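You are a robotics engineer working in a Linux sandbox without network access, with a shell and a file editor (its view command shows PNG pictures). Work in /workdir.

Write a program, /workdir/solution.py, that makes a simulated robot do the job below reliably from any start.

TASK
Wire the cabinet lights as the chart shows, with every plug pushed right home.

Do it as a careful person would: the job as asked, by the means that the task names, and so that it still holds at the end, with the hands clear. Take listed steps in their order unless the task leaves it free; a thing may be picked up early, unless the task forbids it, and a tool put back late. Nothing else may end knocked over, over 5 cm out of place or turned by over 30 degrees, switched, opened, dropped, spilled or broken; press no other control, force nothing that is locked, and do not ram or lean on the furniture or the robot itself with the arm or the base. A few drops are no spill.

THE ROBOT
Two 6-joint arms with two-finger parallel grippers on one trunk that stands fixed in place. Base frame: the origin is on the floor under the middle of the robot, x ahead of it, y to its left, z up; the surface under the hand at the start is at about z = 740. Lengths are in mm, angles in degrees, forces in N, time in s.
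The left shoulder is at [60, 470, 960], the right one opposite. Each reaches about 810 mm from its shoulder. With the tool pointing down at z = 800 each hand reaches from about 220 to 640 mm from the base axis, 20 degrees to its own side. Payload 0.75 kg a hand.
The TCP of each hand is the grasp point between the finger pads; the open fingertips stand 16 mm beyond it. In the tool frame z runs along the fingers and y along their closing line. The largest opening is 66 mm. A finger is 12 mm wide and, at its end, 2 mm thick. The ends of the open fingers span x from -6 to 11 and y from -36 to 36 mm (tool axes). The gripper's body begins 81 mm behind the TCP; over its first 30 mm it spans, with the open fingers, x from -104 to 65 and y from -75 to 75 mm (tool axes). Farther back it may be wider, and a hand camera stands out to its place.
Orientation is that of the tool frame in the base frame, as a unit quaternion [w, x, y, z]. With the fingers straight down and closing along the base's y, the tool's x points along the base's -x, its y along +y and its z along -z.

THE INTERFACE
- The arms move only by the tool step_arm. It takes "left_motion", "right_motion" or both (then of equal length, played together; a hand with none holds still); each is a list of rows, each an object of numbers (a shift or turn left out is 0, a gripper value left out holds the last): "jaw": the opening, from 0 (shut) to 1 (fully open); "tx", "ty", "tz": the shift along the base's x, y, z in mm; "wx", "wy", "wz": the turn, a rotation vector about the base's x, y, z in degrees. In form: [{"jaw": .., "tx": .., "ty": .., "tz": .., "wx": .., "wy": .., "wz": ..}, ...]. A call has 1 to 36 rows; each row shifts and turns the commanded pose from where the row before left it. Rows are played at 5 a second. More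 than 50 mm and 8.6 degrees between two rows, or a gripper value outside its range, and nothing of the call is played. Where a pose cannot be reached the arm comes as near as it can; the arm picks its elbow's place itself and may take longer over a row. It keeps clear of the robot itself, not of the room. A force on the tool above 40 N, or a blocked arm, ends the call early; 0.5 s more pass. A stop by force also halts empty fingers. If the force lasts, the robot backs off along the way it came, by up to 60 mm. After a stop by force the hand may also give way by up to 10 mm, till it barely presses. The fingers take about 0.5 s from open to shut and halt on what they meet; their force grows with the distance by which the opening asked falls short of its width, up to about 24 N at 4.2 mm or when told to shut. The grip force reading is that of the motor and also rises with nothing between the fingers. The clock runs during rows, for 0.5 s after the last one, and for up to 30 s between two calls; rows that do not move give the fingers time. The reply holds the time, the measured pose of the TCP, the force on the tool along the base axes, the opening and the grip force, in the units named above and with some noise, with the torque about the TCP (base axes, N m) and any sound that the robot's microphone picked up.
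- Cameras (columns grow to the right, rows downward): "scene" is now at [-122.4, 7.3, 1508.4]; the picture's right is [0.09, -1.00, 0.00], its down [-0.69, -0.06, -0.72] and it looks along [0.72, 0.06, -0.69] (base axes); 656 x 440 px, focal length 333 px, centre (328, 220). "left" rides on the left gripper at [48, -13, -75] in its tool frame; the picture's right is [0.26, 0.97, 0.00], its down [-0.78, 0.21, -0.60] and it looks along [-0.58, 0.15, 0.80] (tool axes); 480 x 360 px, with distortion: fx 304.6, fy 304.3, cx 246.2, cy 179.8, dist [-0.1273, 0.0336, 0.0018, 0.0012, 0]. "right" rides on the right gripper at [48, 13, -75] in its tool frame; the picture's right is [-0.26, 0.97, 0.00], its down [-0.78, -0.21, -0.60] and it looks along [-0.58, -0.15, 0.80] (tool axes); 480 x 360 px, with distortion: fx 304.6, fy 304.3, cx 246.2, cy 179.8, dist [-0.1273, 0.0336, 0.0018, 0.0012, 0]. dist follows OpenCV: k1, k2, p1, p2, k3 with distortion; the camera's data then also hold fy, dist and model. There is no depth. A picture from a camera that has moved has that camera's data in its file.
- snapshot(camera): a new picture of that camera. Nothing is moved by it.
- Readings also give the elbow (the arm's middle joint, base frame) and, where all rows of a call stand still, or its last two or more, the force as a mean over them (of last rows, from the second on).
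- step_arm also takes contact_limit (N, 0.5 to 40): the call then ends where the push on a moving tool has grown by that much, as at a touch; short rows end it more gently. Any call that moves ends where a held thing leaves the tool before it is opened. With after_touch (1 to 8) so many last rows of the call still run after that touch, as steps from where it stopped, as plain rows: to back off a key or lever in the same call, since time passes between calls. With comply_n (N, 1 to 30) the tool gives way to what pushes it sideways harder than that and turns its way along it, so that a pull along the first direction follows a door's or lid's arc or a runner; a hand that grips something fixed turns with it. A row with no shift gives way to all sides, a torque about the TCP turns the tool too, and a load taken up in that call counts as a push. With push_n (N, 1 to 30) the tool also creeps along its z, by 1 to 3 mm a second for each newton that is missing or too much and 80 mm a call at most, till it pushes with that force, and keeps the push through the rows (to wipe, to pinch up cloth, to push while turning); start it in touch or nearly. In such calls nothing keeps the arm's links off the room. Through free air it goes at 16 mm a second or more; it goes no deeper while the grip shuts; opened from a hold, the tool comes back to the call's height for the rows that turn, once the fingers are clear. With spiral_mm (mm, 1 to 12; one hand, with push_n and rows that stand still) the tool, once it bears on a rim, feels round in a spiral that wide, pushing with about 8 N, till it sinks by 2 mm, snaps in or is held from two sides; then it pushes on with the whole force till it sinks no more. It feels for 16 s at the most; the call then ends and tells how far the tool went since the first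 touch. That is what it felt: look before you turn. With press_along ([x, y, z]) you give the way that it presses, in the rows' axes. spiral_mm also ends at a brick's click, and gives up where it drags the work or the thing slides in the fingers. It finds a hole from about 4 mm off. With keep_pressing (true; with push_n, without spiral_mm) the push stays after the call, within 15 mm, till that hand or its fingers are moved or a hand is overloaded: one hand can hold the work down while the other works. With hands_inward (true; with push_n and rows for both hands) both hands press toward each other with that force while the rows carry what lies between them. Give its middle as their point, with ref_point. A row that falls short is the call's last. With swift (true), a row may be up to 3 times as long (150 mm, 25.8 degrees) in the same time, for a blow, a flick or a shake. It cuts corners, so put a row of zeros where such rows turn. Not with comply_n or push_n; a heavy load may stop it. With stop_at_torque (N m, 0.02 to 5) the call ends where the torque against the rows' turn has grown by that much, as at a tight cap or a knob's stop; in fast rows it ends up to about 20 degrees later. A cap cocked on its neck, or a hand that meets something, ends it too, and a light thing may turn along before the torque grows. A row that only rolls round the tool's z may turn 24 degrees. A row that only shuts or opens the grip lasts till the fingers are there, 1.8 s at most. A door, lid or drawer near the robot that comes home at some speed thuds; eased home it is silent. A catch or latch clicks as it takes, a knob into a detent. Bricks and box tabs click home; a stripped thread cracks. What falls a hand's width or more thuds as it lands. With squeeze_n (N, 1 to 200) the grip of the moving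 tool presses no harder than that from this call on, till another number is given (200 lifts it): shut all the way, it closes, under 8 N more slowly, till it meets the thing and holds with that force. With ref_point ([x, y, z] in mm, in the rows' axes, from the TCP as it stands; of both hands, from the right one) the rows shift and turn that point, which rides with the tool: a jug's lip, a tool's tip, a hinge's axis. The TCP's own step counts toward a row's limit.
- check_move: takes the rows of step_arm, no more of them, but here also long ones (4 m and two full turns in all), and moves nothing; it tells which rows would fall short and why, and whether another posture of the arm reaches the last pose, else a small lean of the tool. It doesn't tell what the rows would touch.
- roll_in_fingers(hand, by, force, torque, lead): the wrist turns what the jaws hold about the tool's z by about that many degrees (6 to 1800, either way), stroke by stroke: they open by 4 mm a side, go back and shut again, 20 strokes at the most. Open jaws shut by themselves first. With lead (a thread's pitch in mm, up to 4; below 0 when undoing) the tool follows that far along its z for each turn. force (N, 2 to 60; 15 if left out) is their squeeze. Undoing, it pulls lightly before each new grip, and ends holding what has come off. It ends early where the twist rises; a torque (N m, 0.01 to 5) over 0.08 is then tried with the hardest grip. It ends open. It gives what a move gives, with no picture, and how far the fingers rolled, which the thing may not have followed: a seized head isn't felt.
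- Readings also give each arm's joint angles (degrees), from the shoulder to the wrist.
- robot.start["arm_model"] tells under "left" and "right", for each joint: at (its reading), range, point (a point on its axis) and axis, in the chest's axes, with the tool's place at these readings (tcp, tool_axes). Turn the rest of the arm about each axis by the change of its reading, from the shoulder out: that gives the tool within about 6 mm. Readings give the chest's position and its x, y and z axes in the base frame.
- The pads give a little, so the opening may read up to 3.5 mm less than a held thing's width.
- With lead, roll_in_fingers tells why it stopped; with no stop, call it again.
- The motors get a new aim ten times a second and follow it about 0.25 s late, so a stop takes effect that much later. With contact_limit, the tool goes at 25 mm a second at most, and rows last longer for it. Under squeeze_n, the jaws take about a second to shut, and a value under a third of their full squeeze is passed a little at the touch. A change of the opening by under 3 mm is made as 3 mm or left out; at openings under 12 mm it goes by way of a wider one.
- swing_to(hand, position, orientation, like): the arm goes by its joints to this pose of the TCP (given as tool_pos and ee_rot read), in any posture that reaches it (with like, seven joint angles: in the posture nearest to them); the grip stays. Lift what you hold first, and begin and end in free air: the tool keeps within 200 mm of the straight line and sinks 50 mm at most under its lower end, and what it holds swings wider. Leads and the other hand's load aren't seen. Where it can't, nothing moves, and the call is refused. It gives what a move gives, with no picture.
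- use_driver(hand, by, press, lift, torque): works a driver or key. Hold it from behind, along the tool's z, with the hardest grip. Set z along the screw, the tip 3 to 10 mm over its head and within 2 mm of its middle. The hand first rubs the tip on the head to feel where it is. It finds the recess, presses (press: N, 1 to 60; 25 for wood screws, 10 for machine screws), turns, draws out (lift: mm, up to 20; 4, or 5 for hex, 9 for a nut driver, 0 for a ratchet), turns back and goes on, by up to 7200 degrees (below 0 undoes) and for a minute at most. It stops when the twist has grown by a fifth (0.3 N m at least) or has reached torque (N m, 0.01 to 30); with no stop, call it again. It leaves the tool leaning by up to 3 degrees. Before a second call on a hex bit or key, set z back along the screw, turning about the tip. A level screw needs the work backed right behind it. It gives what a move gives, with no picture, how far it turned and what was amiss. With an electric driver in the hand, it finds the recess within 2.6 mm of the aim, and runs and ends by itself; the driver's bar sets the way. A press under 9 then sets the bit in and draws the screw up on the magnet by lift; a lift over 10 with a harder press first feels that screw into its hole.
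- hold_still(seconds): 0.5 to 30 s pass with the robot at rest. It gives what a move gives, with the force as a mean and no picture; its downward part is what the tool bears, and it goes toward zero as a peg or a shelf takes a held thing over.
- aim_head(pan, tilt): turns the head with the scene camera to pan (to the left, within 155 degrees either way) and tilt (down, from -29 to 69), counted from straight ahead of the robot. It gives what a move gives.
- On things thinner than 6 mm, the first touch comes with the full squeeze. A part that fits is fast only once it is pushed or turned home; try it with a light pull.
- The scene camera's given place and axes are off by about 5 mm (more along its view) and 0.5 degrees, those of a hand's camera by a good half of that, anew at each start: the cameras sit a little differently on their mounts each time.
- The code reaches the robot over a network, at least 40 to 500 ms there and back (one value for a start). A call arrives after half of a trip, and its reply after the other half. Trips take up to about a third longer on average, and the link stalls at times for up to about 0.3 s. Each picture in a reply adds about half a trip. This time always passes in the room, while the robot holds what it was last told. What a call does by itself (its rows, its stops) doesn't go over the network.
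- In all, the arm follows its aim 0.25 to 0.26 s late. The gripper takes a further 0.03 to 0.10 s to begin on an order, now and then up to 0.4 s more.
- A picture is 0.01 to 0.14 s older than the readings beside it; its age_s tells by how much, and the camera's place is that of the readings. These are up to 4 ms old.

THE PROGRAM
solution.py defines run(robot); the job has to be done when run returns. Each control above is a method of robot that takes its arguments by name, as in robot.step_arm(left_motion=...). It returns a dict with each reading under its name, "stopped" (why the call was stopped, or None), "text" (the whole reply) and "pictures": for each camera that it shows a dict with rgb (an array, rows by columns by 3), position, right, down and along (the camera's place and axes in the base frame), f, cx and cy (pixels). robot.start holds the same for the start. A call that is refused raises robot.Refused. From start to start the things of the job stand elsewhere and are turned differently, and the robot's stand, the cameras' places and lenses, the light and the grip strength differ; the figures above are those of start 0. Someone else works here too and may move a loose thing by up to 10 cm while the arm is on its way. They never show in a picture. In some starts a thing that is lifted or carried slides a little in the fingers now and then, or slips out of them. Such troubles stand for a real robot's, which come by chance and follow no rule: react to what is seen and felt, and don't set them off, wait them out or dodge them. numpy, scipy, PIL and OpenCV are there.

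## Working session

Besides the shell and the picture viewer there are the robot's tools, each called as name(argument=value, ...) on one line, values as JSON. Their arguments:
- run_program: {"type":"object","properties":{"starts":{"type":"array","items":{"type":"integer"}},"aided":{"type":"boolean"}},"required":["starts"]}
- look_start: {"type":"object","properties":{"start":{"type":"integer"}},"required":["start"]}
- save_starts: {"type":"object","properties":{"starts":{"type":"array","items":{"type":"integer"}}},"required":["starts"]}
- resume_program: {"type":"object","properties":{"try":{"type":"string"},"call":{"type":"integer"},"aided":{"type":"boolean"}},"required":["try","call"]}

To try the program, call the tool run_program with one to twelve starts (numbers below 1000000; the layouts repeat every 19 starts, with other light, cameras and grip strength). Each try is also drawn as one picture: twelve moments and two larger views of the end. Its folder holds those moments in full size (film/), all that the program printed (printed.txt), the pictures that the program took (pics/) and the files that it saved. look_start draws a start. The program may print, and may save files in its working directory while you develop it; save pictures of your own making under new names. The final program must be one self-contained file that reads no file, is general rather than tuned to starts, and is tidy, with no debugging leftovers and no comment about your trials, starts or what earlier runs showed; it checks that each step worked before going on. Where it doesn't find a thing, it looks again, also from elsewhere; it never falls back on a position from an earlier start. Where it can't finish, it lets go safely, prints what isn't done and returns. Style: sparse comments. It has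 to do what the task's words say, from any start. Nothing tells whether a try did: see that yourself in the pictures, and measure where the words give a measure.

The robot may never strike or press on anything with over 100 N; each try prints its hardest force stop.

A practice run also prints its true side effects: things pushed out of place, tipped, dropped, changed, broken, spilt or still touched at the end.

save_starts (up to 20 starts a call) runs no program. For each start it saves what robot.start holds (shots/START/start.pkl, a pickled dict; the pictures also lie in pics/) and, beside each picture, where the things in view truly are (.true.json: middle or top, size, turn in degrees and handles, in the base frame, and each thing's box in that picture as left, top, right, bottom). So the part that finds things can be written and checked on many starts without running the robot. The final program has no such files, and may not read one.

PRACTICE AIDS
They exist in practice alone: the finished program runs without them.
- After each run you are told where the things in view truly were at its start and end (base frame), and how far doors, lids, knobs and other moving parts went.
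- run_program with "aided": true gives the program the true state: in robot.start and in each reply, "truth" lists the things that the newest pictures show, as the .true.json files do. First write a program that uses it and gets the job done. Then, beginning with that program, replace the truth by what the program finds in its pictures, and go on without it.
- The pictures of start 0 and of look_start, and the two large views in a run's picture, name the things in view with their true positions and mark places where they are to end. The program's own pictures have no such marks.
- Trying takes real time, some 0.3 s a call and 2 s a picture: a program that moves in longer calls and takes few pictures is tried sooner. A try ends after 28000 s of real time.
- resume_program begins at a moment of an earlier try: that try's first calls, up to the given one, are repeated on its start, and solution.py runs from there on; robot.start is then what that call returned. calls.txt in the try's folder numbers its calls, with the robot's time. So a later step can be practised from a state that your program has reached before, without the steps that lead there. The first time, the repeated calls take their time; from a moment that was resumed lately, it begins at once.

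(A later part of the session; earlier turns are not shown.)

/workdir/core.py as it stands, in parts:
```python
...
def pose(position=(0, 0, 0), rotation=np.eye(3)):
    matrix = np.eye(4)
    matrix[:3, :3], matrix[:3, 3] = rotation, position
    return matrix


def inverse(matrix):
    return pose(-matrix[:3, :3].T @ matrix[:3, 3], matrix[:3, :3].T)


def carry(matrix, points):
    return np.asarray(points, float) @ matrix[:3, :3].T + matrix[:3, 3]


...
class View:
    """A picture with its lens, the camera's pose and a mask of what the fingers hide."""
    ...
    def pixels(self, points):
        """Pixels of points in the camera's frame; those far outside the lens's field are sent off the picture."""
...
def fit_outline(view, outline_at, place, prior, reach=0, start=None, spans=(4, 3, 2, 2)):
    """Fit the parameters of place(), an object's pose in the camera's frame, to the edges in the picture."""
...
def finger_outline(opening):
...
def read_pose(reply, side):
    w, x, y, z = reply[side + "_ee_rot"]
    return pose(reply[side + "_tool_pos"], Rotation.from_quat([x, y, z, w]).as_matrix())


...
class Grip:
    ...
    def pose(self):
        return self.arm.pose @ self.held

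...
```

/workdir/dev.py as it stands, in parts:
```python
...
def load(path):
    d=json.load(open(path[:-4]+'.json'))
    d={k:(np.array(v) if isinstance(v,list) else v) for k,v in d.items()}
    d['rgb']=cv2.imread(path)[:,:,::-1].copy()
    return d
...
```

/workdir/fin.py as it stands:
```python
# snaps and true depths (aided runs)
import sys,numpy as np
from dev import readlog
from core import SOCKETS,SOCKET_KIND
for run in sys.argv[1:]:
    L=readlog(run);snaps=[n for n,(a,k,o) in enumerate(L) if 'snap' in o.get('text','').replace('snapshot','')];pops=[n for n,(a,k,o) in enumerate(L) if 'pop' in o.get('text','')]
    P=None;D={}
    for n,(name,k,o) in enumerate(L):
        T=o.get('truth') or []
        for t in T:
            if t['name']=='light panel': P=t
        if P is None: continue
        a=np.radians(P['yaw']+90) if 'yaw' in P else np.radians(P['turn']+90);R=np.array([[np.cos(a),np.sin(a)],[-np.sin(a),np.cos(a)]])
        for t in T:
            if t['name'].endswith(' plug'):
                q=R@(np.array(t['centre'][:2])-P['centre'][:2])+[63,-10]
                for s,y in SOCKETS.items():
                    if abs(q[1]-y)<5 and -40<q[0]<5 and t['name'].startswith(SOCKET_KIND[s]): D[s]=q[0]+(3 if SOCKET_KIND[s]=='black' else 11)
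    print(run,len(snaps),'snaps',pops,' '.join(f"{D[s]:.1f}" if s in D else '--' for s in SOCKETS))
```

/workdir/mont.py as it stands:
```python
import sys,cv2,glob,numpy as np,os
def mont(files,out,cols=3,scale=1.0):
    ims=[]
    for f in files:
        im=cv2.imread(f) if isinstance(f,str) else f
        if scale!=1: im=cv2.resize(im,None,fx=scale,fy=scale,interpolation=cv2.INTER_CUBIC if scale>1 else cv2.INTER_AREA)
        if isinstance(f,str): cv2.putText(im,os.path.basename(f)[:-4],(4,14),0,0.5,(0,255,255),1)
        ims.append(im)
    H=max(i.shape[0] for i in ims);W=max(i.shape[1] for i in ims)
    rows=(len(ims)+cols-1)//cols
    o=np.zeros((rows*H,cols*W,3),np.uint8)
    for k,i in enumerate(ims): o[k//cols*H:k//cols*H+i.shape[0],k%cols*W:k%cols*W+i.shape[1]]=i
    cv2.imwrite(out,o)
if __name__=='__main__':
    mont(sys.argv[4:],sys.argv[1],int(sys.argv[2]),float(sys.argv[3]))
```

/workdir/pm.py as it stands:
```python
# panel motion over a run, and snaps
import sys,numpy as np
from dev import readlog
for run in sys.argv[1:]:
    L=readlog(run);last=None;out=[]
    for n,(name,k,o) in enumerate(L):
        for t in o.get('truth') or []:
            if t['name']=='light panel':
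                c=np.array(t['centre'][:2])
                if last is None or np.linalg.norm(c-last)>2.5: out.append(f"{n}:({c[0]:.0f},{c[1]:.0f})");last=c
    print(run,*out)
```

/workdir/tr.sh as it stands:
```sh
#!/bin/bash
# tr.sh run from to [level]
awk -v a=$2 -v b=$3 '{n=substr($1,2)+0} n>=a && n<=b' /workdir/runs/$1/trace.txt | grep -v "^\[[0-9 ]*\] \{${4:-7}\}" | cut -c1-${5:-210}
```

```bash
cd /workdir; python ev.py 026_start154 026_start169 026_start155 026_start163 026_start165 026_start170 026_start158; python fin.py $(ls runs|grep ^026_); python pm.py $(ls runs|grep ^026_)
```

```text
== 026_start154
 11:1(211,240 h-1)>wIN lp5 HOME
 82:2(138,302 h42)>dOUT lp1 HOME
 143:1(210,95 h0)>sIN lp4 HOME
 197:2(98,100 h11 d10)>wOUT lp4 HOME
 271:1(210,-50 h0)>sA lp13 Lp7 F !319:settle:left hand was stoppe !319:enter:left hand was stoppe down
 334:1(186,15 h54)>lA lp4 HOME
 394:2(80,-5 h-95)>sA F !408:settle:left hand was stoppe !408:grasp:left hand was stoppe ; 418:2(72,-8 h92 d-10)>sA !428:grasp:plug is not where it ; 439:2(79,-4 h83)>sA F !448:settle:left hand was stoppe !448:grasp:left hand was stoppe ; 475:2(45,-119 h93 d-25)>sA !482:grasp:plug is not where it ; 506:2(56,-184 h90)>sA !508:grasp:plug is not where it ; 534:2(80,-10 h-94)>sA F !542:settle:left hand was stoppe !542:grasp:left hand was stoppe ; 554:2(44,220 h98 d46)>sA !560:grasp:plug is not where it ; 582:2(42,320 h79 d17)>sA !587:grasp:plug is not where it !629:find:oose white plug is t ; 651:2(45,234 h-69 d33)>sA !653:grasp:plug is not where it ; 677:2(79,-10 h83)>sA F !683:settle:left hand was stoppe !683:grasp:left hand was stoppe ; 695:2(4,57 h70 d46)>sA !697:grasp:plug is not where it ; 715:2(79,-13 h-97)>sA F !727:settle:left hand was stoppe !727:grasp:left hand was stoppe ; 737:2(44,218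 h67 d38)>sA !742:grasp:plug is not where it 748:INSP
== 026_start169
 11:1(210,239 h0)>wIN lp4 !33:line_up:plug lies askew in t down
 41:1(159,282 h52)>dOUT lp4 !66:line_up:plug lies askew in t down
 74:1(114,242 h37)>wIN lp4 !99:line_up:plug lies askew in t down ; 107:1(136,237 h32)>wIN lp4 !132:line_up:plug lies askew in t down
 142:1(143,212 h24 d14)>dOUT lp4 !156:line_up:plug lies askew in t down ; 164:1(153,189 h19 d12)>dOUT lp4 !185:line_up:plug lies askew in t down
 193:1(211,95 h-0)>wIN lp4 !215:line_up:plug lies askew in t down
 223:1(217,119 h-51)>dOUT lp16 !250:line_up:plug lies askew in t down ; 260:1(177,125 h-68)>dOUT lp4 !281:line_up:plug lies askew in t down ; 289:1(152,179 h25 d13)>dOUT lp4 !314:line_up:plug lies askew in t down ; 322:1(141,186 h21 d12)>dOUT lp6 down
 341:1(147,215 h27 d12)>wIN lp4 !354:line_up:plug lies askew in t down ; 362:1(151,241 h35)>wIN lp4 !384:line_up:plug lies askew in t down ; 392:1(135,270 h32 d12)>wIN lp4 !404:line_up:plug lies askew in t down ; 412:1(140,299 h36 d10)>wIN lp4 !436:line_up:plug lies askew in t down
 444:1(130,303 h37 d12)>dOUT lp4 F !474:settle:left hand was stoppe !474:enter:left hand was stoppe down 479:INSP
== 026_start155
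 11:1(210,240 h-0)>wIN lp4 HOME
 78:2(141,302 h40)>dOUT lp4 HOME
 132:1(212,95 h-0)>sIN lp5 F HOME
 211:2(125,134 h50 d9)>wOUT lp12 Lp11 Lp11 !244:line_up:plug lies askew in t down ; 250:2(112,140 h-15 d16)>wOUT lp3 HOME
 306:1(210,30 h1)>lA lp24 Lp6 Lp7 !338:line_up:plug lies askew in t down
 348:1(171,57 h15 d7)>sA rp19 Lp3 HOME
 410:2(143,-60 h-43)>lA rp-5 HOME
 470:1(211,-195 h1)>lB rp5 HOME
 532:2(177,-139 h23)>sB rp4 HOME
 594:1(212,-260 h-0)>sC rp5 HOME
 651:2(128,-273 h-62)>lC rp3 HOME 711:INSP
== 026_start163
 11:1(209,239 h-0)>wIN lp5 HOME
 78:2(46,209 h14)>dOUT !80:grasp:plug is not where it ; 84:2(138,302 h41)>dOUT lp4 HOME
 148:1(210,95 h-0)>sIN lp6 HOME
 205:2(119,112 h14)>wOUT lp5 HOME
 274:1(209,-51 h0)>sA rp25 Lp3 !297:line_up:plug lies askew in t down
 305:1(153,-47 h-27 d8)>lA lp27 Lp21 !335:line_up:plug lies askew in t down ; 344:1(135,-2 h-74)>lA lp15 HOME
 442:2(134,47 h10)>sA lp4 HOME
 501:1(210,-116 h1)>sB rp10 HOME
 551:2(137,-160 h-10)>lB rp5 HOME
 592:1(210,-260 h-1)>sC rp4 646:jam HOME
 671:2(93,-251 h-10)>lC rp5 HOME 725:INSP
== 026_start165
 11:1(210,240 h-0)>wIN lp4 HOME
 73:2(137,304 h42)>dOUT lp4 HOME
 139:1(211,95 h0)>sIN lp11 HOME
 212:2(124,112 h14)>wOUT lp4 HOME
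 277:1(210,29 h1)>lA lp24 Lp17 HOME
 339:2(175,-26 h-34)>sA lp20 HOME
 411:1(211,-195 h-1)>lB rp16 Lp12 Lp11 !442:line_up:plug lies askew in t down
 450:1(195,-186 h-18 d4)>sB rp22 Lp11 HOME
 526:2(124,-86 h-55)>lB rp4r19 HOME
 577:1(210,-261 h0)>sC rp6 HOME
 635:2(142,-275 h-19)>lC rp4 HOME 703:INSP
== 026_start170
 11:1(210,239 h0)>wIN lp4 F 66:jam 99:jam 100:nothome HOME
 148:2(142,294 h38)>dOUT lp4 HOME
 215:1(210,94 h-1)>sIN lp4 HOME
 278:2(102,103 h12)>wOUT lp5 HOME
 340:1(210,-51 h0)>sA lp16 HOME
 401:2(175,30 h37)>lA lp5 HOME
 460:1(208,-116 h1)>sB lp34 Lp4 HOME
 523:2(153,-209 h-15)>lB rp24r7 Lp5 HOME
 581:1(210,-260 h0)>sC rp27 Lp6 HOME6.0
 678:2(131,-268 h-16)>lC rp4 HOME 734:INSP
== 026_start158
 11:1(210,239 h-0)>wIN lp5 HOME
 71:2(135,302 h42)>dOUT lp4 HOME
 127:1(212,95 h-1)>sIN lp24 Lp6 F 205:jam HOME-6.0
 236:2(127,132 h82)>wOUT lp4 HOME
 296:1(210,-51 h0)>sA rp27 Lp7 HOME
 358:2(139,41 h17 d9)>lA lp24r-6 Lp5 HOME
 433:1(210,-116 h-0)>sB rp12 HOME
 486:2(175,-198 h-38)>lB rp5 HOME
 547:1(210,-260 h0)>sC rp5 HOME
 598:2(113,-254 h-12)>lC rp4 HOME 663:INSP
026_start152 10 snaps [] -1.0 0.0 0.0 0.0 0.0 0.0 0.0 -1.0 -1.0 0.0
026_start153 10 snaps [] -1.0 0.0 0.0 0.0 0.0 0.0 0.0 0.0 0.0 0.0
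026_start154 5 snaps [] 0.5 -0.2 0.4 -1.8 -0.2 -22.2 -- -- -- --
026_start155 10 snaps [] 0.0 0.0 0.0 0.0 0.0 -1.0 0.0 -1.0 0.0 -2.0
026_start156 10 snaps [] 1.0 0.0 -1.0 0.0 0.0 0.0 -1.0 -1.0 0.0 -1.0
026_start158 10 snaps [] -3.0 -2.0 -2.0 -1.0 -1.0 -3.0 0.0 1.0 1.0 1.0
026_start161 10 snaps [] -1.0 -3.0 0.0 0.0 0.0 0.0 0.0 -3.0 0.0 -1.0
026_start163 10 snaps [] 1.0 0.0 0.0 0.0 0.0 0.0 -1.0 0.0 0.0 -1.0
026_start165 10 snaps [] 0.0 -1.0 0.0 0.0 0.0 -1.0 0.0 -2.0 -1.0 -1.0
026_start166 10 snaps [] 2.0 1.0 1.0 -1.0 0.0 0.0 -1.0 -5.0 -1.0 -2.0
026_start169 0 snaps [] -35.0 -36.0 -- -- -- -- -- -- -- --
026_start170 10 snaps [] 1.0 0.0 0.0 -1.0 -1.0 0.0 -1.0 -1.0 -1.0 -2.0
026_start152 0:(403,60)
026_start153 0:(353,10)
026_start154 0:(353,60) 317:(361,66)
026_start155 0:(353,-40)
026_start156 0:(403,110) 327:(405,112)
026_start158 0:(443,-27) 642:(446,-27)
026_start161 0:(453,10) 513:(456,11)
026_start163 0:(403,10)
026_start165 0:(453,60) 536:(455,62)
026_start166 0:(448,131) 373:(450,133)
026_start169 0:(453,160)
026_start170 0:(453,160) 197:(455,162)
```

```bash
cd /workdir; ./tr.sh 026_start169 0 62 9 200 | grep -v "plugs [-0-9.]*$"
```

```text
[4 9]       fix right  False [0. 0. 0. 0. 0. 0.]
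[4 9]       fix right wide True [-0.4  7.1 -1.   2.6 -0.8 -1.3]
[7 16]       fix left  False [0. 0. 0. 0. 0. 0.]
[7 16]       fix left wide True [-1.4 -1.5  4.5  1.9  1.1  1.9]
[9 17]       fix left  True [-0.9  0.8 -0.4  0.  -0.   0. ]
[9 17] plugs 0.0 [209.9 239.    6.5] h0 d0 0.96 60 []; [210.  174.7   6.5] h0 d0 0.84 59 []; [209.9  95.3   6.5] h0 d0 0.70 41 [];
[11 23]       fix left  True [-1.9 -0.1  0.2  0.  -0.   0. ]
[11 23] plugs 0.0 [210.2 240.1   7.3] h-1 d1 0.90 79 [1]; [210.8 319.7   6.5] h-0 d0 0.90 79 [0];
[11 23] FIND ('black', ['driver OUT', 'switch IN'], None) [209.9 239.    6.5] h0 d0 switch IN
[13 30]       fix left  False [0. 0. 0. 0. 0. 0.]
[13 30]       fit [ 3.1  0.9 -0.8  1.4  2.1  0.1] 0.73
[13 30]   measure [212.5 239.9   6.2] h0 d0 | err [ 0.5 -0.1  0.2] true d0
[15 33]       settle [ 1.8 -0.8 -0.2  0.1 -0.2  0. ]
[16 33]       fix left  False [0. 0. 0. 0. 0. 0.]
[16 33]       fit [ 0.5  0.  -0.3  1.5  0.2 -0.1] 0.84
[16 33]   measure [212.8 239.9   6.2] h-0 d-0 | err [ 0.8 -0.2  0.2] true d0
[17 35]       settle [-0.  -0.3  1.2 -0.1 -0.4  0. ]
[18 37]    press left 3 [603.9, 412.9, 775.4] [-4.5, -0.02, 7.46]
[19 39]    press left 7 [604.3, 412.8, 775.3] [-7.24, 0.2, 9.41]
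[21 40]       fit [-5.   0.2  5.3  0.   0.1 -0.1] 0.15
[21 40]       fit [-5.   0.2  5.9  0.   3.4  0.1] 0.27
[21 40] grasp left r0 11.8 p4 share 0.27 [ 0.2 -0.  14.6] [212.8 241.1   6.2] h-0 d-0 | err [ 0.8 -2.9 -0.8] true d0
[23 46]       fit [-0.2  0.1 -0.2  0.   0.   0. ] 0.04
[23 46]       fit [-5.1  0.2 10.2 -0.  -5.3 -0.2] 0.28
[23 46]       fix left  True [ 0.1 -0.2 -0.8  0.2 -0.2 -0.1]
[23 46]     look True 0.04 held [ 0.2 -0.  14.6] tip [ -9.3 170.7  47.4] h-0 d-0 | err [ 0.7 -3.1 -0.7] true d0
[23 46] carry_over done
[25 49]       settle [-0.8 -0.2 -0.4  0.1  0.1 -0.3]
[26 49]       fit [-0.2 -0.1 -0.2  0.   0.  -0. ] 0.22
[26 49]       fit [-6.8  0.3 12.3  0.1  9.8  0.5] 0.21
[26 49]       fix left  True [-0.2  0.2  0.4  0.1  0.2  0.2]
[26 49]     look True 0.22 held [ 0.2 -0.  14.6] tip [-13.1 171.8  11.8] h-0 d0 | err [ 0.9 -3.1 -0.1] true d0
[27 50]       settle [-0.  -0.4 -0.8 -0.1 -0.4  0.4]
[28 50]       fit [-0.2 -0.1 -0.2  0.   0.  -0. ] 0.19
[28 50]       fit [-13.1   0.7  15.9  -0.1   8.    0. ] 0.39
[28 50]       fix left  True [ 0.2 -0.2  0.  -0.   0.1 -0. ]
[28 50]     look True 0.19 held [ 0.2 -0.  14.6] tip [-11.7 171.6  11.5] h0 d-0 | err [ 0.3 -2.6 -0.7] true d0
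[30 53]       settle [-0.1 -0.2 -0.2 -0.1 -0.  -0.3]
[31 53]       fit [-0.2 -0.1 -0.2 -0.  -0.  -0.1] 0.17
[31 53]       fit [-5.9  0.3 10.6  0.   8.9  0.1] 0.27
[31 53]       fix left  True [-0.1  0.1 -0.1 -0.  -0.   0. ]
[31 53]     look True 0.17 held [ 0.2 -0.  14.6] tip [-12.2 171.6  11.8] h-0 d-0 | err [ 0.8 -2.2 -0.3] true d0
[32 54]       settle [ 0.4 -0.3  0.2  0.  -0.2 -0.2]
[33 54]       fit [-0.2 -0.1 -0.2  0.  -0.  -0. ] 0.12
[33 54]       fit [-6.2  0.3 11.1  0.   9.2  0.2] 0.18
[33 54]       fix left  True [ 0.  -0.1 -0.2  0.  -0.  -0. ]
[33 54]     look True 0.12 held [ 0.2 -0.  14.6] tip [-11.6 171.4  12.2] h-0 d-0 | err [ 0.4 -2.4  0.1] true d0
[33 54] line_up TROUBLE the plug lies askew in the fingers
[33 54] connect TROUBLE the plug lies askew in the fingers
[35 65]    press left 3 [608.6, 411.2, 775.5] [2.48, -0.22, 5.07]
[37 68] set_down done
[37 68] let_go done
[39 71]       fix left  True [-0.3  0.2  0.4 -0.1 -0.3  0.1]
[39 71] plugs 0.0 [211.6  94.8   6.5] h0 d0 0.92 79 [1]; [211.4 174.6   6.5] h0 d0 0.85 79 [0]; [218.4 237.3   6.5] h63 d0 0.79 79 [];
[41 76]       fix left  True [-0.4  0.2  0.1  0.   0.  -0.1]
[41 76] plugs 0.0 [211.3 175.1   6.5] h-0 d0 0.85 42 []; [159.1 281.6   6.5] h52 d0 0.83 45 []; [219.  236.7   6.5] h65 d0 0.79 55 [];
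[41 76] FIND ('black', ['driver OUT', 'switch IN'], None) [159.1 281.6   6.5] h52 d0 driver OUT
[43 84]       fix left  False [0. 0. 0. 0. 0. 0.]
[43 84]       fit [-3.   1.9  0.9 -9.4 11.3  1.1] 0.81
[43 84]   measure [155.2 282.3   6.2] h51 d0 | err [-3.5  0.1  0.2] true d0
[46 88]       settle [-0.6 -0.9 -1.2 -0.1  0.1  0. ]
[47 88]       fix left  False [0. 0. 0. 0. 0. 0.]
[47 88]       fit [ 0.7 -0.3  2.9 -9.8  6.4  1.6] 0.80
[47 88]   measure [156.3 283.3   6.2] h52 d0 | err [-2.5  1.2  0.2] true d0
[48 89]       settle [ 0.4  0.4  0.8  0.1 -0.  -0.1]
[49 91]    press left 3 [550.7, 455.4, 775.1] [-11.04, -0.08, 7.18]
[50 93]    press left 7 [551.6, 455.3, 775.0] [-9.33, -0.35, 9.87]
[52 95]       settle [ 0.2 -0.8 -0.1  0.2  0.  -0.2]
[54 97]       fit [-3.5 -4.1  5.2 -0.   0.  -0. ] 0.15
[54 97]       fit [-3.  -3.4  7.2 -6.2  4.9  0.1] 0.14
[54 97] grasp left r0 11.8 p4 share 0.14 [-1.4  0.  14.5] [156.6 283.1   6.1] h52 d0 | err [-1.2 -0.  -0.9] true d0
[56 103]       fit [-0.2 -0.  -0.2 -0.   0.  -0. ] 0.06
[56 103]       fit [-4.1  0.4  7.1  0.   8.6 -0.2] 0.25
[56 103]       fix left  True [ 1.4  0.1  0.1 -0.1  0.5  0. ]
[56 103]     look True 0.06 held [-1.4  0.  14.5] tip [-14.1 246.6  46.2] h-0 d3 | err [ 0.9 -2.2  0.1] true d3
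[56 103] carry_over done
[58 106]       settle [ 0.1  1.3 -1.3 -0.3 -0.3  0.2]
[59 106]       fit [-0.2 -0.1 -0.1  0.  -0.1 -0.1] 0.17
[59 106]       fit [-4.6  0.2  7.8 -0.   7.2  0.1] 0.17
[59 106]       fix left  True [-1.  -0.4  0.2  0.1 -0.   0.1]
[59 106]     look True 0.17 held [-1.4  0.  14.5] tip [-12.7 251.   11.2] h0 d-0 | err [ 1.3 -3.2 -0. ] true d-1
[61 108]       settle [ 1.7 -0.1  0.7 -0.3  0.   0.2]
[62 108]       fit [-0.4 -0.1 -0.2 -0.   0.  -0. ] 0.10
[62 108]       fit [-4.6  0.2  7.  -0.  14.5 -0.1] 0.24
[62 108]       fix left  True [-0.1 -0.   0.1 -0.   0.1  0. ]
[62 108]     look True 0.10 held [-1.4  0.  14.5] tip [-10.5 249.9  12.8] h0 d0 | err [ 0.5 -3.2 -0.2] true d0
```

```bash
cd /workdir; sed -n 75,335p src/b_vision.py
```

```text
    return edges(middle + radius * outward, np.cross(np.cross(first, second), outward), -outward, tint, weight)


def edge_normals(view, outline, placed):
    """Pixels and inward normals of edge points, for an object at the pose `placed` in the camera's frame."""
    pixels = view.pixels(carry(placed, outline.point))
    along = unit(view.pixels(carry(placed, outline.point + 0.05 * outline.tangent)) - pixels)
    inward = view.pixels(carry(placed, outline.point + 0.05 * outline.inward)) - pixels
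    normals = np.column_stack([-along[:, 1], along[:, 0]])
    return pixels, normals * np.sign((normals * inward).sum(1))[:, None]


def edge_steps(view, outline, pixels, normals, span):
    """The colour step at each offset along each normal."""
    offsets = np.arange(-span - 1, span + 1.01, 0.5)
    across = np.column_stack([-normals[:, 1], normals[:, 0]])[:, None]
    line = pixels[:, None] + offsets[None, :, None] * normals[:, None]
    profile = sum(sample(view.rgb, line + side * across) for side in (-1, 0, 1)) / 3
    step = profile[:, 4:] - profile[:, :-4]
    steps = np.where(outline.tint.any(1)[:, None], (step * outline.tint[:, None]).sum(2), np.linalg.norm(step, axis=2))
    seen = view.shows(line)
    return offsets[2:-2], np.where(seen[:, 4:] & seen[:, :-4], steps, 0.0)


def find_edges(view, outline, pixels, normals, span):
    offsets, steps = edge_steps(view, outline, pixels, normals, span + 0.5)
    best = np.argmax(np.sqrt(np.maximum(steps, 0)) * (1 - 0.3 * (offsets / span) ** 2), axis=1)
    best = np.clip(best, 1, len(offsets) - 2)
    rows = np.arange(len(best))
    before, peak, after = (steps[rows, best + k] for k in (-1, 0, 1))
    bend = np.minimum(before - 2 * peak + after, -1e-6)
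    found = offsets[best] + 0.5 * np.clip(0.5 * (before - after) / bend, -2, 2)
    return found, np.where((before > 0) & (after > 0), np.clip((peak - 6) / 20, 0, 1), 0.0)


def best_shift(view, outline, pixels, normals, reach):
    """The shift of the whole outline in the picture that meets the most edges, and how well it does."""
    offsets, steps = edge_steps(view, outline, pixels, normals, 1.5 * reach)
    steps = np.sqrt(np.clip(steps, 0, 80)) * outline.weight[:, None]
    axis = np.arange(-reach, reach + 0.1)
    shifts = np.stack(np.meshgrid(axis, axis), -1).reshape(-1, 2)
    index = np.rint((normals @ shifts.T - offsets[0]) * 2).astype(int)
    score = np.take_along_axis(steps, np.clip(index, 0, len(offsets) - 1), 1).sum(0)
    score *= 1 - 0.1 * (shifts ** 2).sum(1) / reach ** 2
    return shifts[score.argmax()], score.max()


Fit = namedtuple("Fit", "values covariance support share")


def fit_outline(view, outline_at, place, prior, reach=0, start=None, spans=(4, 3, 2, 2)):
    """Fit the parameters of place(), an object's pose in the camera's frame, to the edges in the picture."""
    information = np.linalg.inv(prior)
    values = np.zeros(len(prior)) if start is None else np.array(start, float)
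    for number, span in enumerate(spans):
        outline = outline_at(place(values))
        pixels, normals = edge_normals(view, outline, place(values))
        if reach and number == 0 and len(pixels):
            pixels = pixels + best_shift(view, outline, pixels, normals, reach)[0]
        seen = view.shows(pixels + 2 * normals) & view.shows(pixels - 2 * normals)
        if seen.sum() < 6:
            return Fit(values, prior, 0.0, 0.0)
        outline, pixels, normals = subset(outline, seen), pixels[seen], normals[seen]
        found, strength = find_edges(view, outline, pixels, normals, span)
        goal = (pixels * normals).sum(1) + found

        def misses(trial):
            return (view.pixels(carry(place(trial), outline.point)) * normals).sum(1) - goal

        for scale in (np.inf if reach and number == 0 else span, span / 2, span / 4):
            miss = misses(values)
            slope = np.column_stack([(misses(values + step) - miss) / 0.01 for step in 0.01 * np.eye(len(values))])
            weight = strength * outline.weight / (1 + (miss / scale) ** 2)
            total = information + slope.T @ (slope * weight[:, None])
            values = values - np.linalg.solve(total, slope.T @ (weight * miss) + information @ values)
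    support = (strength * outline.weight)[np.abs(misses(values)) < 1.0].sum()
    return Fit(values, np.linalg.inv(total), support, support / outline.weight.sum())


def label_edges(near, far, middle, half):
    z, left, right = BOX_HEIGHT + 0.5, middle + half, middle - half
    return [line_edges((near, right, z), (near, left, z), X, BRIGHT),
            line_edges((far, right, z), (far, left, z), -X, BRIGHT),
            line_edges((near, right, z), (far, right, z), Y, BRIGHT),
            line_edges((near, left, z), (far, left, z), -Y, BRIGHT)]


def panel_faces():
    """The printed and moulded edges of the boxes, each group with the direction from which it can be seen."""
    groups = []
    for name, (middle, width, _) in BOXES.items():
        left, right, back, top = middle + width / 2, middle - width / 2, BOX_DEPTH - 0.7, BOX_HEIGHT - 0.7
        if name.startswith("lamp"):
            groups.append((ring_edges(np.array([44.6, middle, 25.7]), 24.8, X, Y, 40, BRIGHT), Z))
        else:
            groups += [(side, Z) for side in label_edges(37.1, 55.5, middle, width / 2 - 7)]
        groups += [(line_edges((back, right, top), (back, left, top), -X, ANY, 0.4, 5), -X),
                   (line_edges((0, left - 0.7, top), (back, left - 0.7, top), -Y, ANY, 0.4, 5), -Y),
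                   (line_edges((0, right + 0.7, top), (back, right + 0.7, top), Y, ANY, 0.4, 5), Y),
                   (line_edges((0.7, right, 0.7), (0.7, left, 0.7), Z, ANY, 0.25, 5), -X)]
    for name, y in SOCKETS.items():
        groups += [(side, Z) for side in label_edges(3.85, 17.2, y, 12.15)]
        groups.append((ring_edges(np.array([0, y, SOCKET_Z]), PINS[SOCKET_KIND[name]][0] + 0.27, Y, Z, 12, DARK), -X))
    return joined([group for group, _ in groups]), np.concatenate([[face] * len(group.point) for group, face in groups])


PANEL_EDGES, PANEL_FACING = panel_faces()


def panel_outline(placed):
    to_camera = unit(inverse(placed)[:3, 3] - PANEL_EDGES.point)
    least = np.where(PANEL_FACING[:, 1] == 0, 0.3, 0.05)
    return subset(PANEL_EDGES, (to_camera * PANEL_FACING).sum(1) > least)


def row_template(xs, ys):
    """The tops of the boxes as seen from above."""
    x, y = np.meshgrid(xs, ys, indexing="ij")
    image = np.full(x.shape + (3,), (130, 150, 150), np.float32)
    row = (x > 0) & (x < BOX_DEPTH)
    image[row & (abs(y) < 345)] = (80, 85, 85)
    for name, (middle, width, colour) in BOXES.items():
        image[row & (abs(y - middle) < width / 2)] = colour
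        if name.startswith("lamp"):
            image[np.hypot(x - 44.6, y - middle) < 24.8] = (235, 235, 220)
        else:
            image[(abs(x - 46.3) < 9.2) & (abs(y - middle) < width / 2 - 7)] = 200
    for middle in SOCKETS.values():
        image[(abs(x - 10.5) < 6.7) & (abs(y - middle) < 12.2)] = 200
    return image


def detail(image, seen):
    seen = seen.astype(np.float32)
    mean = cv2.GaussianBlur(image * seen[..., None], (0, 0), 5) / (cv2.GaussianBlur(seen, (0, 0), 5)[..., None] + 1e-6)
    return (image - mean) * seen[..., None]


def match_row(view, reach, yaws):
    """Search the row of boxes near where the view's pose puts it; gives the camera's pose and the likeness."""
    xs, ys = np.arange(-20.0, 92, 2), np.arange(-380.0, 380, 2)
    template = row_template(xs, ys)
    template = detail(template, np.ones(template.shape[:2]))
    wide_x, wide_y = np.arange(-20.0 - reach, 92 + reach, 2), np.arange(-380.0 - reach, 380 + reach, 2)
    given, best = view.camera, (None, -1.0)
    for yaw in yaws:
        view.camera = pose(given[:3, 3], turn(yaw * Z) @ given[:3, :3])
        image, seen = view.flatten(wide_x, wide_y, BOX_HEIGHT)
        image = detail(image, seen)
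        energy = cv2.matchTemplate((image ** 2).sum(2), np.ones(template.shape[:2], np.float32), cv2.TM_CCORR)
        likeness = cv2.matchTemplate(image, template, cv2.TM_CCORR) / np.sqrt((energy + 1e6) * (template ** 2).sum())
        i, j = np.unravel_index(likeness.argmax(), likeness.shape)
        if likeness[i, j] > best[1]:
            best = (pose((reach - 2 * i, reach - 2 * j, 0)) @ view.camera, likeness[i, j])
    view.camera = given
    return best


def finger_outline(opening):
    groups = []
    for side in (1, -1):
        flip = np.array([1, side, 1])
        heel, toe = np.array([7.9, opening / 2, 16.2]) * flip, np.array([-1.8, opening / 2, 16.2]) * flip
        back = heel + 2.05 * side * Y
        groups += [line_edges(back, back + np.array([6.0, 13.1, -30]) * flip, -X, DARK),
                   line_edges(toe, toe + np.array([-12.5, 3.5, -35]) * flip, side * Y, DARK),
                   line_edges(heel, toe, side * Y, DARK, spacing=1.8)]
    return joined(groups)


FINGER_PARTS = [
    [(7.9, 0, 16.2), (7.9, 2.1, 16.2), (-1.8, 0, 16.2), (18, 24, -33), (18, 4.5, -33), (-28, 7.3, -57), (-28, 40, -57)],
    [(x, y, z) for x, z in ((19, -31), (12, -26), (24, -45), (-28, -57), (-10, -30)) for y in (12, 75)],
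]


def fill_hull(view, mask, points, value):
    """Paint the outline of a convex solid, given by its corners in the camera's frame."""
    pairs = np.triu_indices(len(points), 1)
    steps = np.linspace(0, 1, 5)[:, None, None]
    dense = points[pairs[0]] * steps + points[pairs[1]] * (1 - steps)
    hull = cv2.convexHull(np.rint(view.pixels(dense.reshape(-1, 3)) * 8).astype(np.int32))
    cv2.fillConvexPoly(mask, hull, value, cv2.LINE_8, 3)


def hide_fingers(view, mount, opening):
    for side in (1, -1):
        for part in FINGER_PARTS:
            corners = (np.array(part, float) + opening / 2 * Y) * [1, side, 1]
            fill_hull(view, view.clear, carry(inverse(mount), corners), 0.0)
    view.clear = cv2.erode(view.clear, np.ones((3, 3), np.uint8))


# A plug's outline as it shows, less the mirroring edges: body length, width and rounding, pin radius and reach.
PLUG_LOOKS = {"black": (25.2, 12.3, 1.4, 3.15, 43.0), "white": (25.8, 13.0, 1.95, 1.6, 26.5)}


def plug_parts(kind):
    """Body, boot and pin as clouds of corners; x runs along the pin from the middle of the body."""
    length, width, rounding, radius, tip = PLUG_LOOKS[kind]

    def rings(*sections):
        angles = np.linspace(0, 2 * np.pi, 16, endpoint=False)
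        return np.array([(x, r * np.cos(a), r * np.sin(a)) for x, r in sections for a in angles])

    signs = np.array([(a, b, c) for a in (1, -1) for b in (1, -1) for c in (1, -1)])
    corner = np.array([length, width, width]) / 2 - rounding + rounding * unit(np.array([X, Y, Z, X + Y, Y + Z, X + Z]))
    body = (signs[:, None] * corner).reshape(-1, 3)
    boot = rings((-length / 2, 4.0), (-length / 2 - BOOT_LENGTH, 2.8))
    dome = [(tip - radius + radius * np.sin(a), radius * np.cos(a)) for a in np.radians([0, 25, 50, 75])]
    return body, boot, rings((length / 2, radius), *dome)


PLUG_PARTS = {kind: plug_parts(kind) for kind in PINS}
PLUG_TINT = {"black": DARK, "white": unit(np.array([1.0, 0.2, 0.4]))}


def plug_outline(kind, placed):
    """The plug's silhouette as seen from the camera; a white one also shows the near edge of its top."""
    parts = PLUG_PARTS[kind]
    flats = [(seen[:, :2] / seen[:, 2:] * 300).astype(np.float32) for seen in (carry(placed, part) for part in parts)]
    orders = [cv2.convexHull(flat, returnPoints=False)[:, 0] for flat in flats]
    groups = []
    for number, (part, flat, order) in enumerate(zip(parts, flats, orders)):
        loop = np.r_[order, order[0]]
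        lengths = np.r_[0, np.cumsum(np.linalg.norm(np.diff(flat[loop], axis=0), axis=1))]
        marks = np.linspace(0, lengths[-1], (64, 20, 36)[number], endpoint=False)
        side = np.searchsorted(lengths, marks, "right") - 1
        share = ((marks - lengths[side]) / np.diff(lengths)[side])[:, None]
        first, second = loop[side], loop[side + 1]
        points = part[first] + share * (part[second] - part[first])
        spots = flat[first] + share * (flat[second] - flat[first])
        keep = np.ones(len(points), bool) if number != 1 else points[:, 0] > part[:, 0].min() + 1
        for other in set(range(3)) - {number}:
            hull = flats[other][orders[other]]
            keep &= [cv2.pointPolygonTest(hull, (float(u), float(v)), True) < -0.7 for u, v in spots]
        at_tip = points[:, 0] > part[:, 0].max() - PINS[kind][0]
        tint, weight = (ANY, 0.5 + at_tip) if number == 2 else (PLUG_TINT[kind], 1.0)
        tangents = unit(part[second] - part[first])
        if number == 0 and kind == "white":
            weight = np.where(points[:, 2] < 0, 0.5, 1.0)
        groups.append(subset(edges(points, tangents, unit(part.mean(0) - points), tint, weight), keep))
    eye = inverse(placed)[:3, 3]
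    if kind == "white" and abs(eye[0]) > BODY_LENGTH:
        x, z = np.sign(eye[0]) * (BODY_LENGTH / 2 - 0.7), BODY_WIDTH / 2 - 0.6
        groups.append(line_edges((x, -6, z), (x, 6, z), -x * X, ANY, spacing=1.2))
    return joined(groups)


def hide_plug(view, kind, placed):
    mask = np.ones_like(view.clear)
    for part in PLUG_PARTS[kind]:
        corners = np.rint(view.pixels(carry(placed, part)) * 8).astype(np.int32)
        cv2.fillConvexPoly(mask, cv2.convexHull(corners), 0.0, cv2.LINE_8, 3)
    view.clear = view.clear * cv2.erode(mask, np.ones((3, 3), np.uint8))
```

```bash
cd /workdir; cat > t11.py <<'E'
import sys,os,pickle
from vw import *
def start(run):
    with open(f'runs/{run}/log.pkl','rb') as f: return pickle.load(f)[2]
ims=[]
for run in [r for r in sorted(os.listdir('runs')) if r[:3] in('022','023','026')]:
    S=start(run);out=[]
    for side in('left','right'):
        view=View(S['pictures'][side]);given=inverse(read_pose(S,side))@view.camera
        outline=finger_outline(S[side+'_opening'])
        fit=fit_outline(view,lambda _:outline,lambda s:inverse(pose(s)@given),np.eye(3)*16.,reach=24,spans=(10,7,5,3,2,2))
        out+=[fit.values,round(fit.share,2),round(fit.support)]
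        if run=='026_start169':
            U=view.pixels(carry(inverse(pose(fit.values)@given),outline.point));im=cv2.resize(view.rgb[...,::-1].astype(np.uint8),None,fx=2,fy=2)
            for u in U: cv2.circle(im,tuple((u*2+.5).astype(int)),1,(0,0,255),-1)
            ims.append(im)
    print(run,*out)
cv2.imwrite('v/a.png',np.hstack(ims))
E
python t11.py
```

```text
022_start114 [ 0.89 -1.18 -3.32] 0.9 51 [-0.76  2.68  3.61] 0.95 53
022_start115 [2.85 0.86 2.14] 0.84 47 [ 3.71 -1.64 -2.97] 0.95 53
022_start116 [-1.36 -1.9  -5.63] 0.99 55 [-2.55 -2.84 -0.87] 0.9 50
022_start117 [ 3.07 -0.59 -1.62] 0.98 55 [-1.05  2.   -1.26] 0.93 52
022_start118 [-1.05  1.02  0.28] 0.92 52 [ 2.28  0.78 -0.65] 0.93 52
022_start120 [-0.07  1.44  0.41] 0.98 55 [-1.59 -0.61  3.3 ] 0.84 47
022_start123 [ 1.27 -3.54 -4.46] 0.98 55 [-2.43 -0.88 -4.1 ] 0.91 51
022_start127 [-0.91 -0.71  1.38] 0.89 50 [ 1.59  0.65 -5.65] 0.87 49
022_start128 [-3.1   1.41  2.12] 0.93 52 [ 1.73 -0.99 -5.5 ] 0.95 53
022_start130 [ 1.04 -3.03 -4.26] 0.88 49 [-0.94  0.06  0.33] 0.98 55
022_start131 [ 0.84 -1.28  1.37] 0.96 54 [-2.27 -0.23  2.54] 1.0 56
022_start132 [-4.99  4.46  3.07] 0.93 52 [-1.34 -2.08  0.07] 0.91 51
023_start134 [ 2.18 -0.83 -1.34] 0.93 52 [-1.87  1.73  0.69] 0.96 54
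023_start135 [ 3.28 -0.33  0.73] 0.88 49 [-5.27  0.32  4.03] 0.96 54
023_start136 [-1.33  0.27 -3.29] 0.98 55 [-2.19 -0.85  2.57] 0.95 53
023_start138 [ 0.37  1.31 -1.09] 0.91 51 [-2.64  0.93  1.88] 0.96 54
023_start139 [-6.64  1.04  0.71] 0.75 42 [-1.73 -0.36  2.73] 0.79 44
023_start142 [ 0.8  -1.11 -5.62] 0.98 55 [-0.02 -0.83 -0.77] 0.89 50
023_start143 [-0.07  1.71 -5.6 ] 1.0 56 [ 1.47  0.48 -1.16] 0.77 43
023_start144 [-1.78 -1.33 -0.19] 0.96 54 [-0.25  2.36  1.62] 0.77 43
023_start146 [ 0.36 -0.62  3.44] 0.88 49 [ 0.91  1.83 -2.77] 0.86 48
023_start147 [-1.34  2.46 -2.57] 0.95 53 [-0.17  1.38 -0.08] 0.86 48
023_start150 [-1.9  -1.15 -3.63] 0.91 51 [-1.81  1.19  2.73] 0.98 55
023_start151 [-1.99 -4.03 -0.  ] 0.94 53 [-1.02  0.05 -0.07] 1.0 56
026_start152 [ 0.92 -1.6  -4.39] 0.62 35 [ 3.75  2.18 -1.62] 1.0 56
026_start153 [-2.47  0.06  3.92] 0.93 52 [-4.26  0.2   2.69] 0.98 55
026_start154 [ 2.26  0.63 -1.06] 0.95 53 [-4.04 -1.9   6.09] 0.98 55
026_start155 [ 0.03 -1.55  0.13] 0.78 44 [ 4.22  0.97 -7.29] 0.88 49
026_start156 [ 4.29 -0.59 -1.14] 1.0 56 [-3.45  1.58  2.04] 0.96 54
026_start158 [ 0.55 -0.89  1.76] 0.91 51 [-0.03  3.59 -7.13] 0.94 53
026_start161 [ 1.45  0.53 -2.29] 1.0 56 [-3.86  0.34 -0.16] 0.94 53
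026_start163 [-2.1   1.83  3.71] 0.89 50 [ 1.55  2.   -1.34] 0.94 53
026_start165 [ 1.67  3.46 -3.08] 0.98 55 [-0.99  2.23  1.77] 0.93 52
026_start166 [ 0.94  1.57 -0.25] 0.87 49 [ 1.37 -0.09 -1.16] 0.88 49
026_start169 [ 3.71 -0.54 -2.61] 0.63 35 [-0.55 -0.11  0.46] 0.97 54
026_start170 [-5.02  2.9   2.11] 0.9 51 [-0.88 -1.45 -0.51] 0.75 42
```

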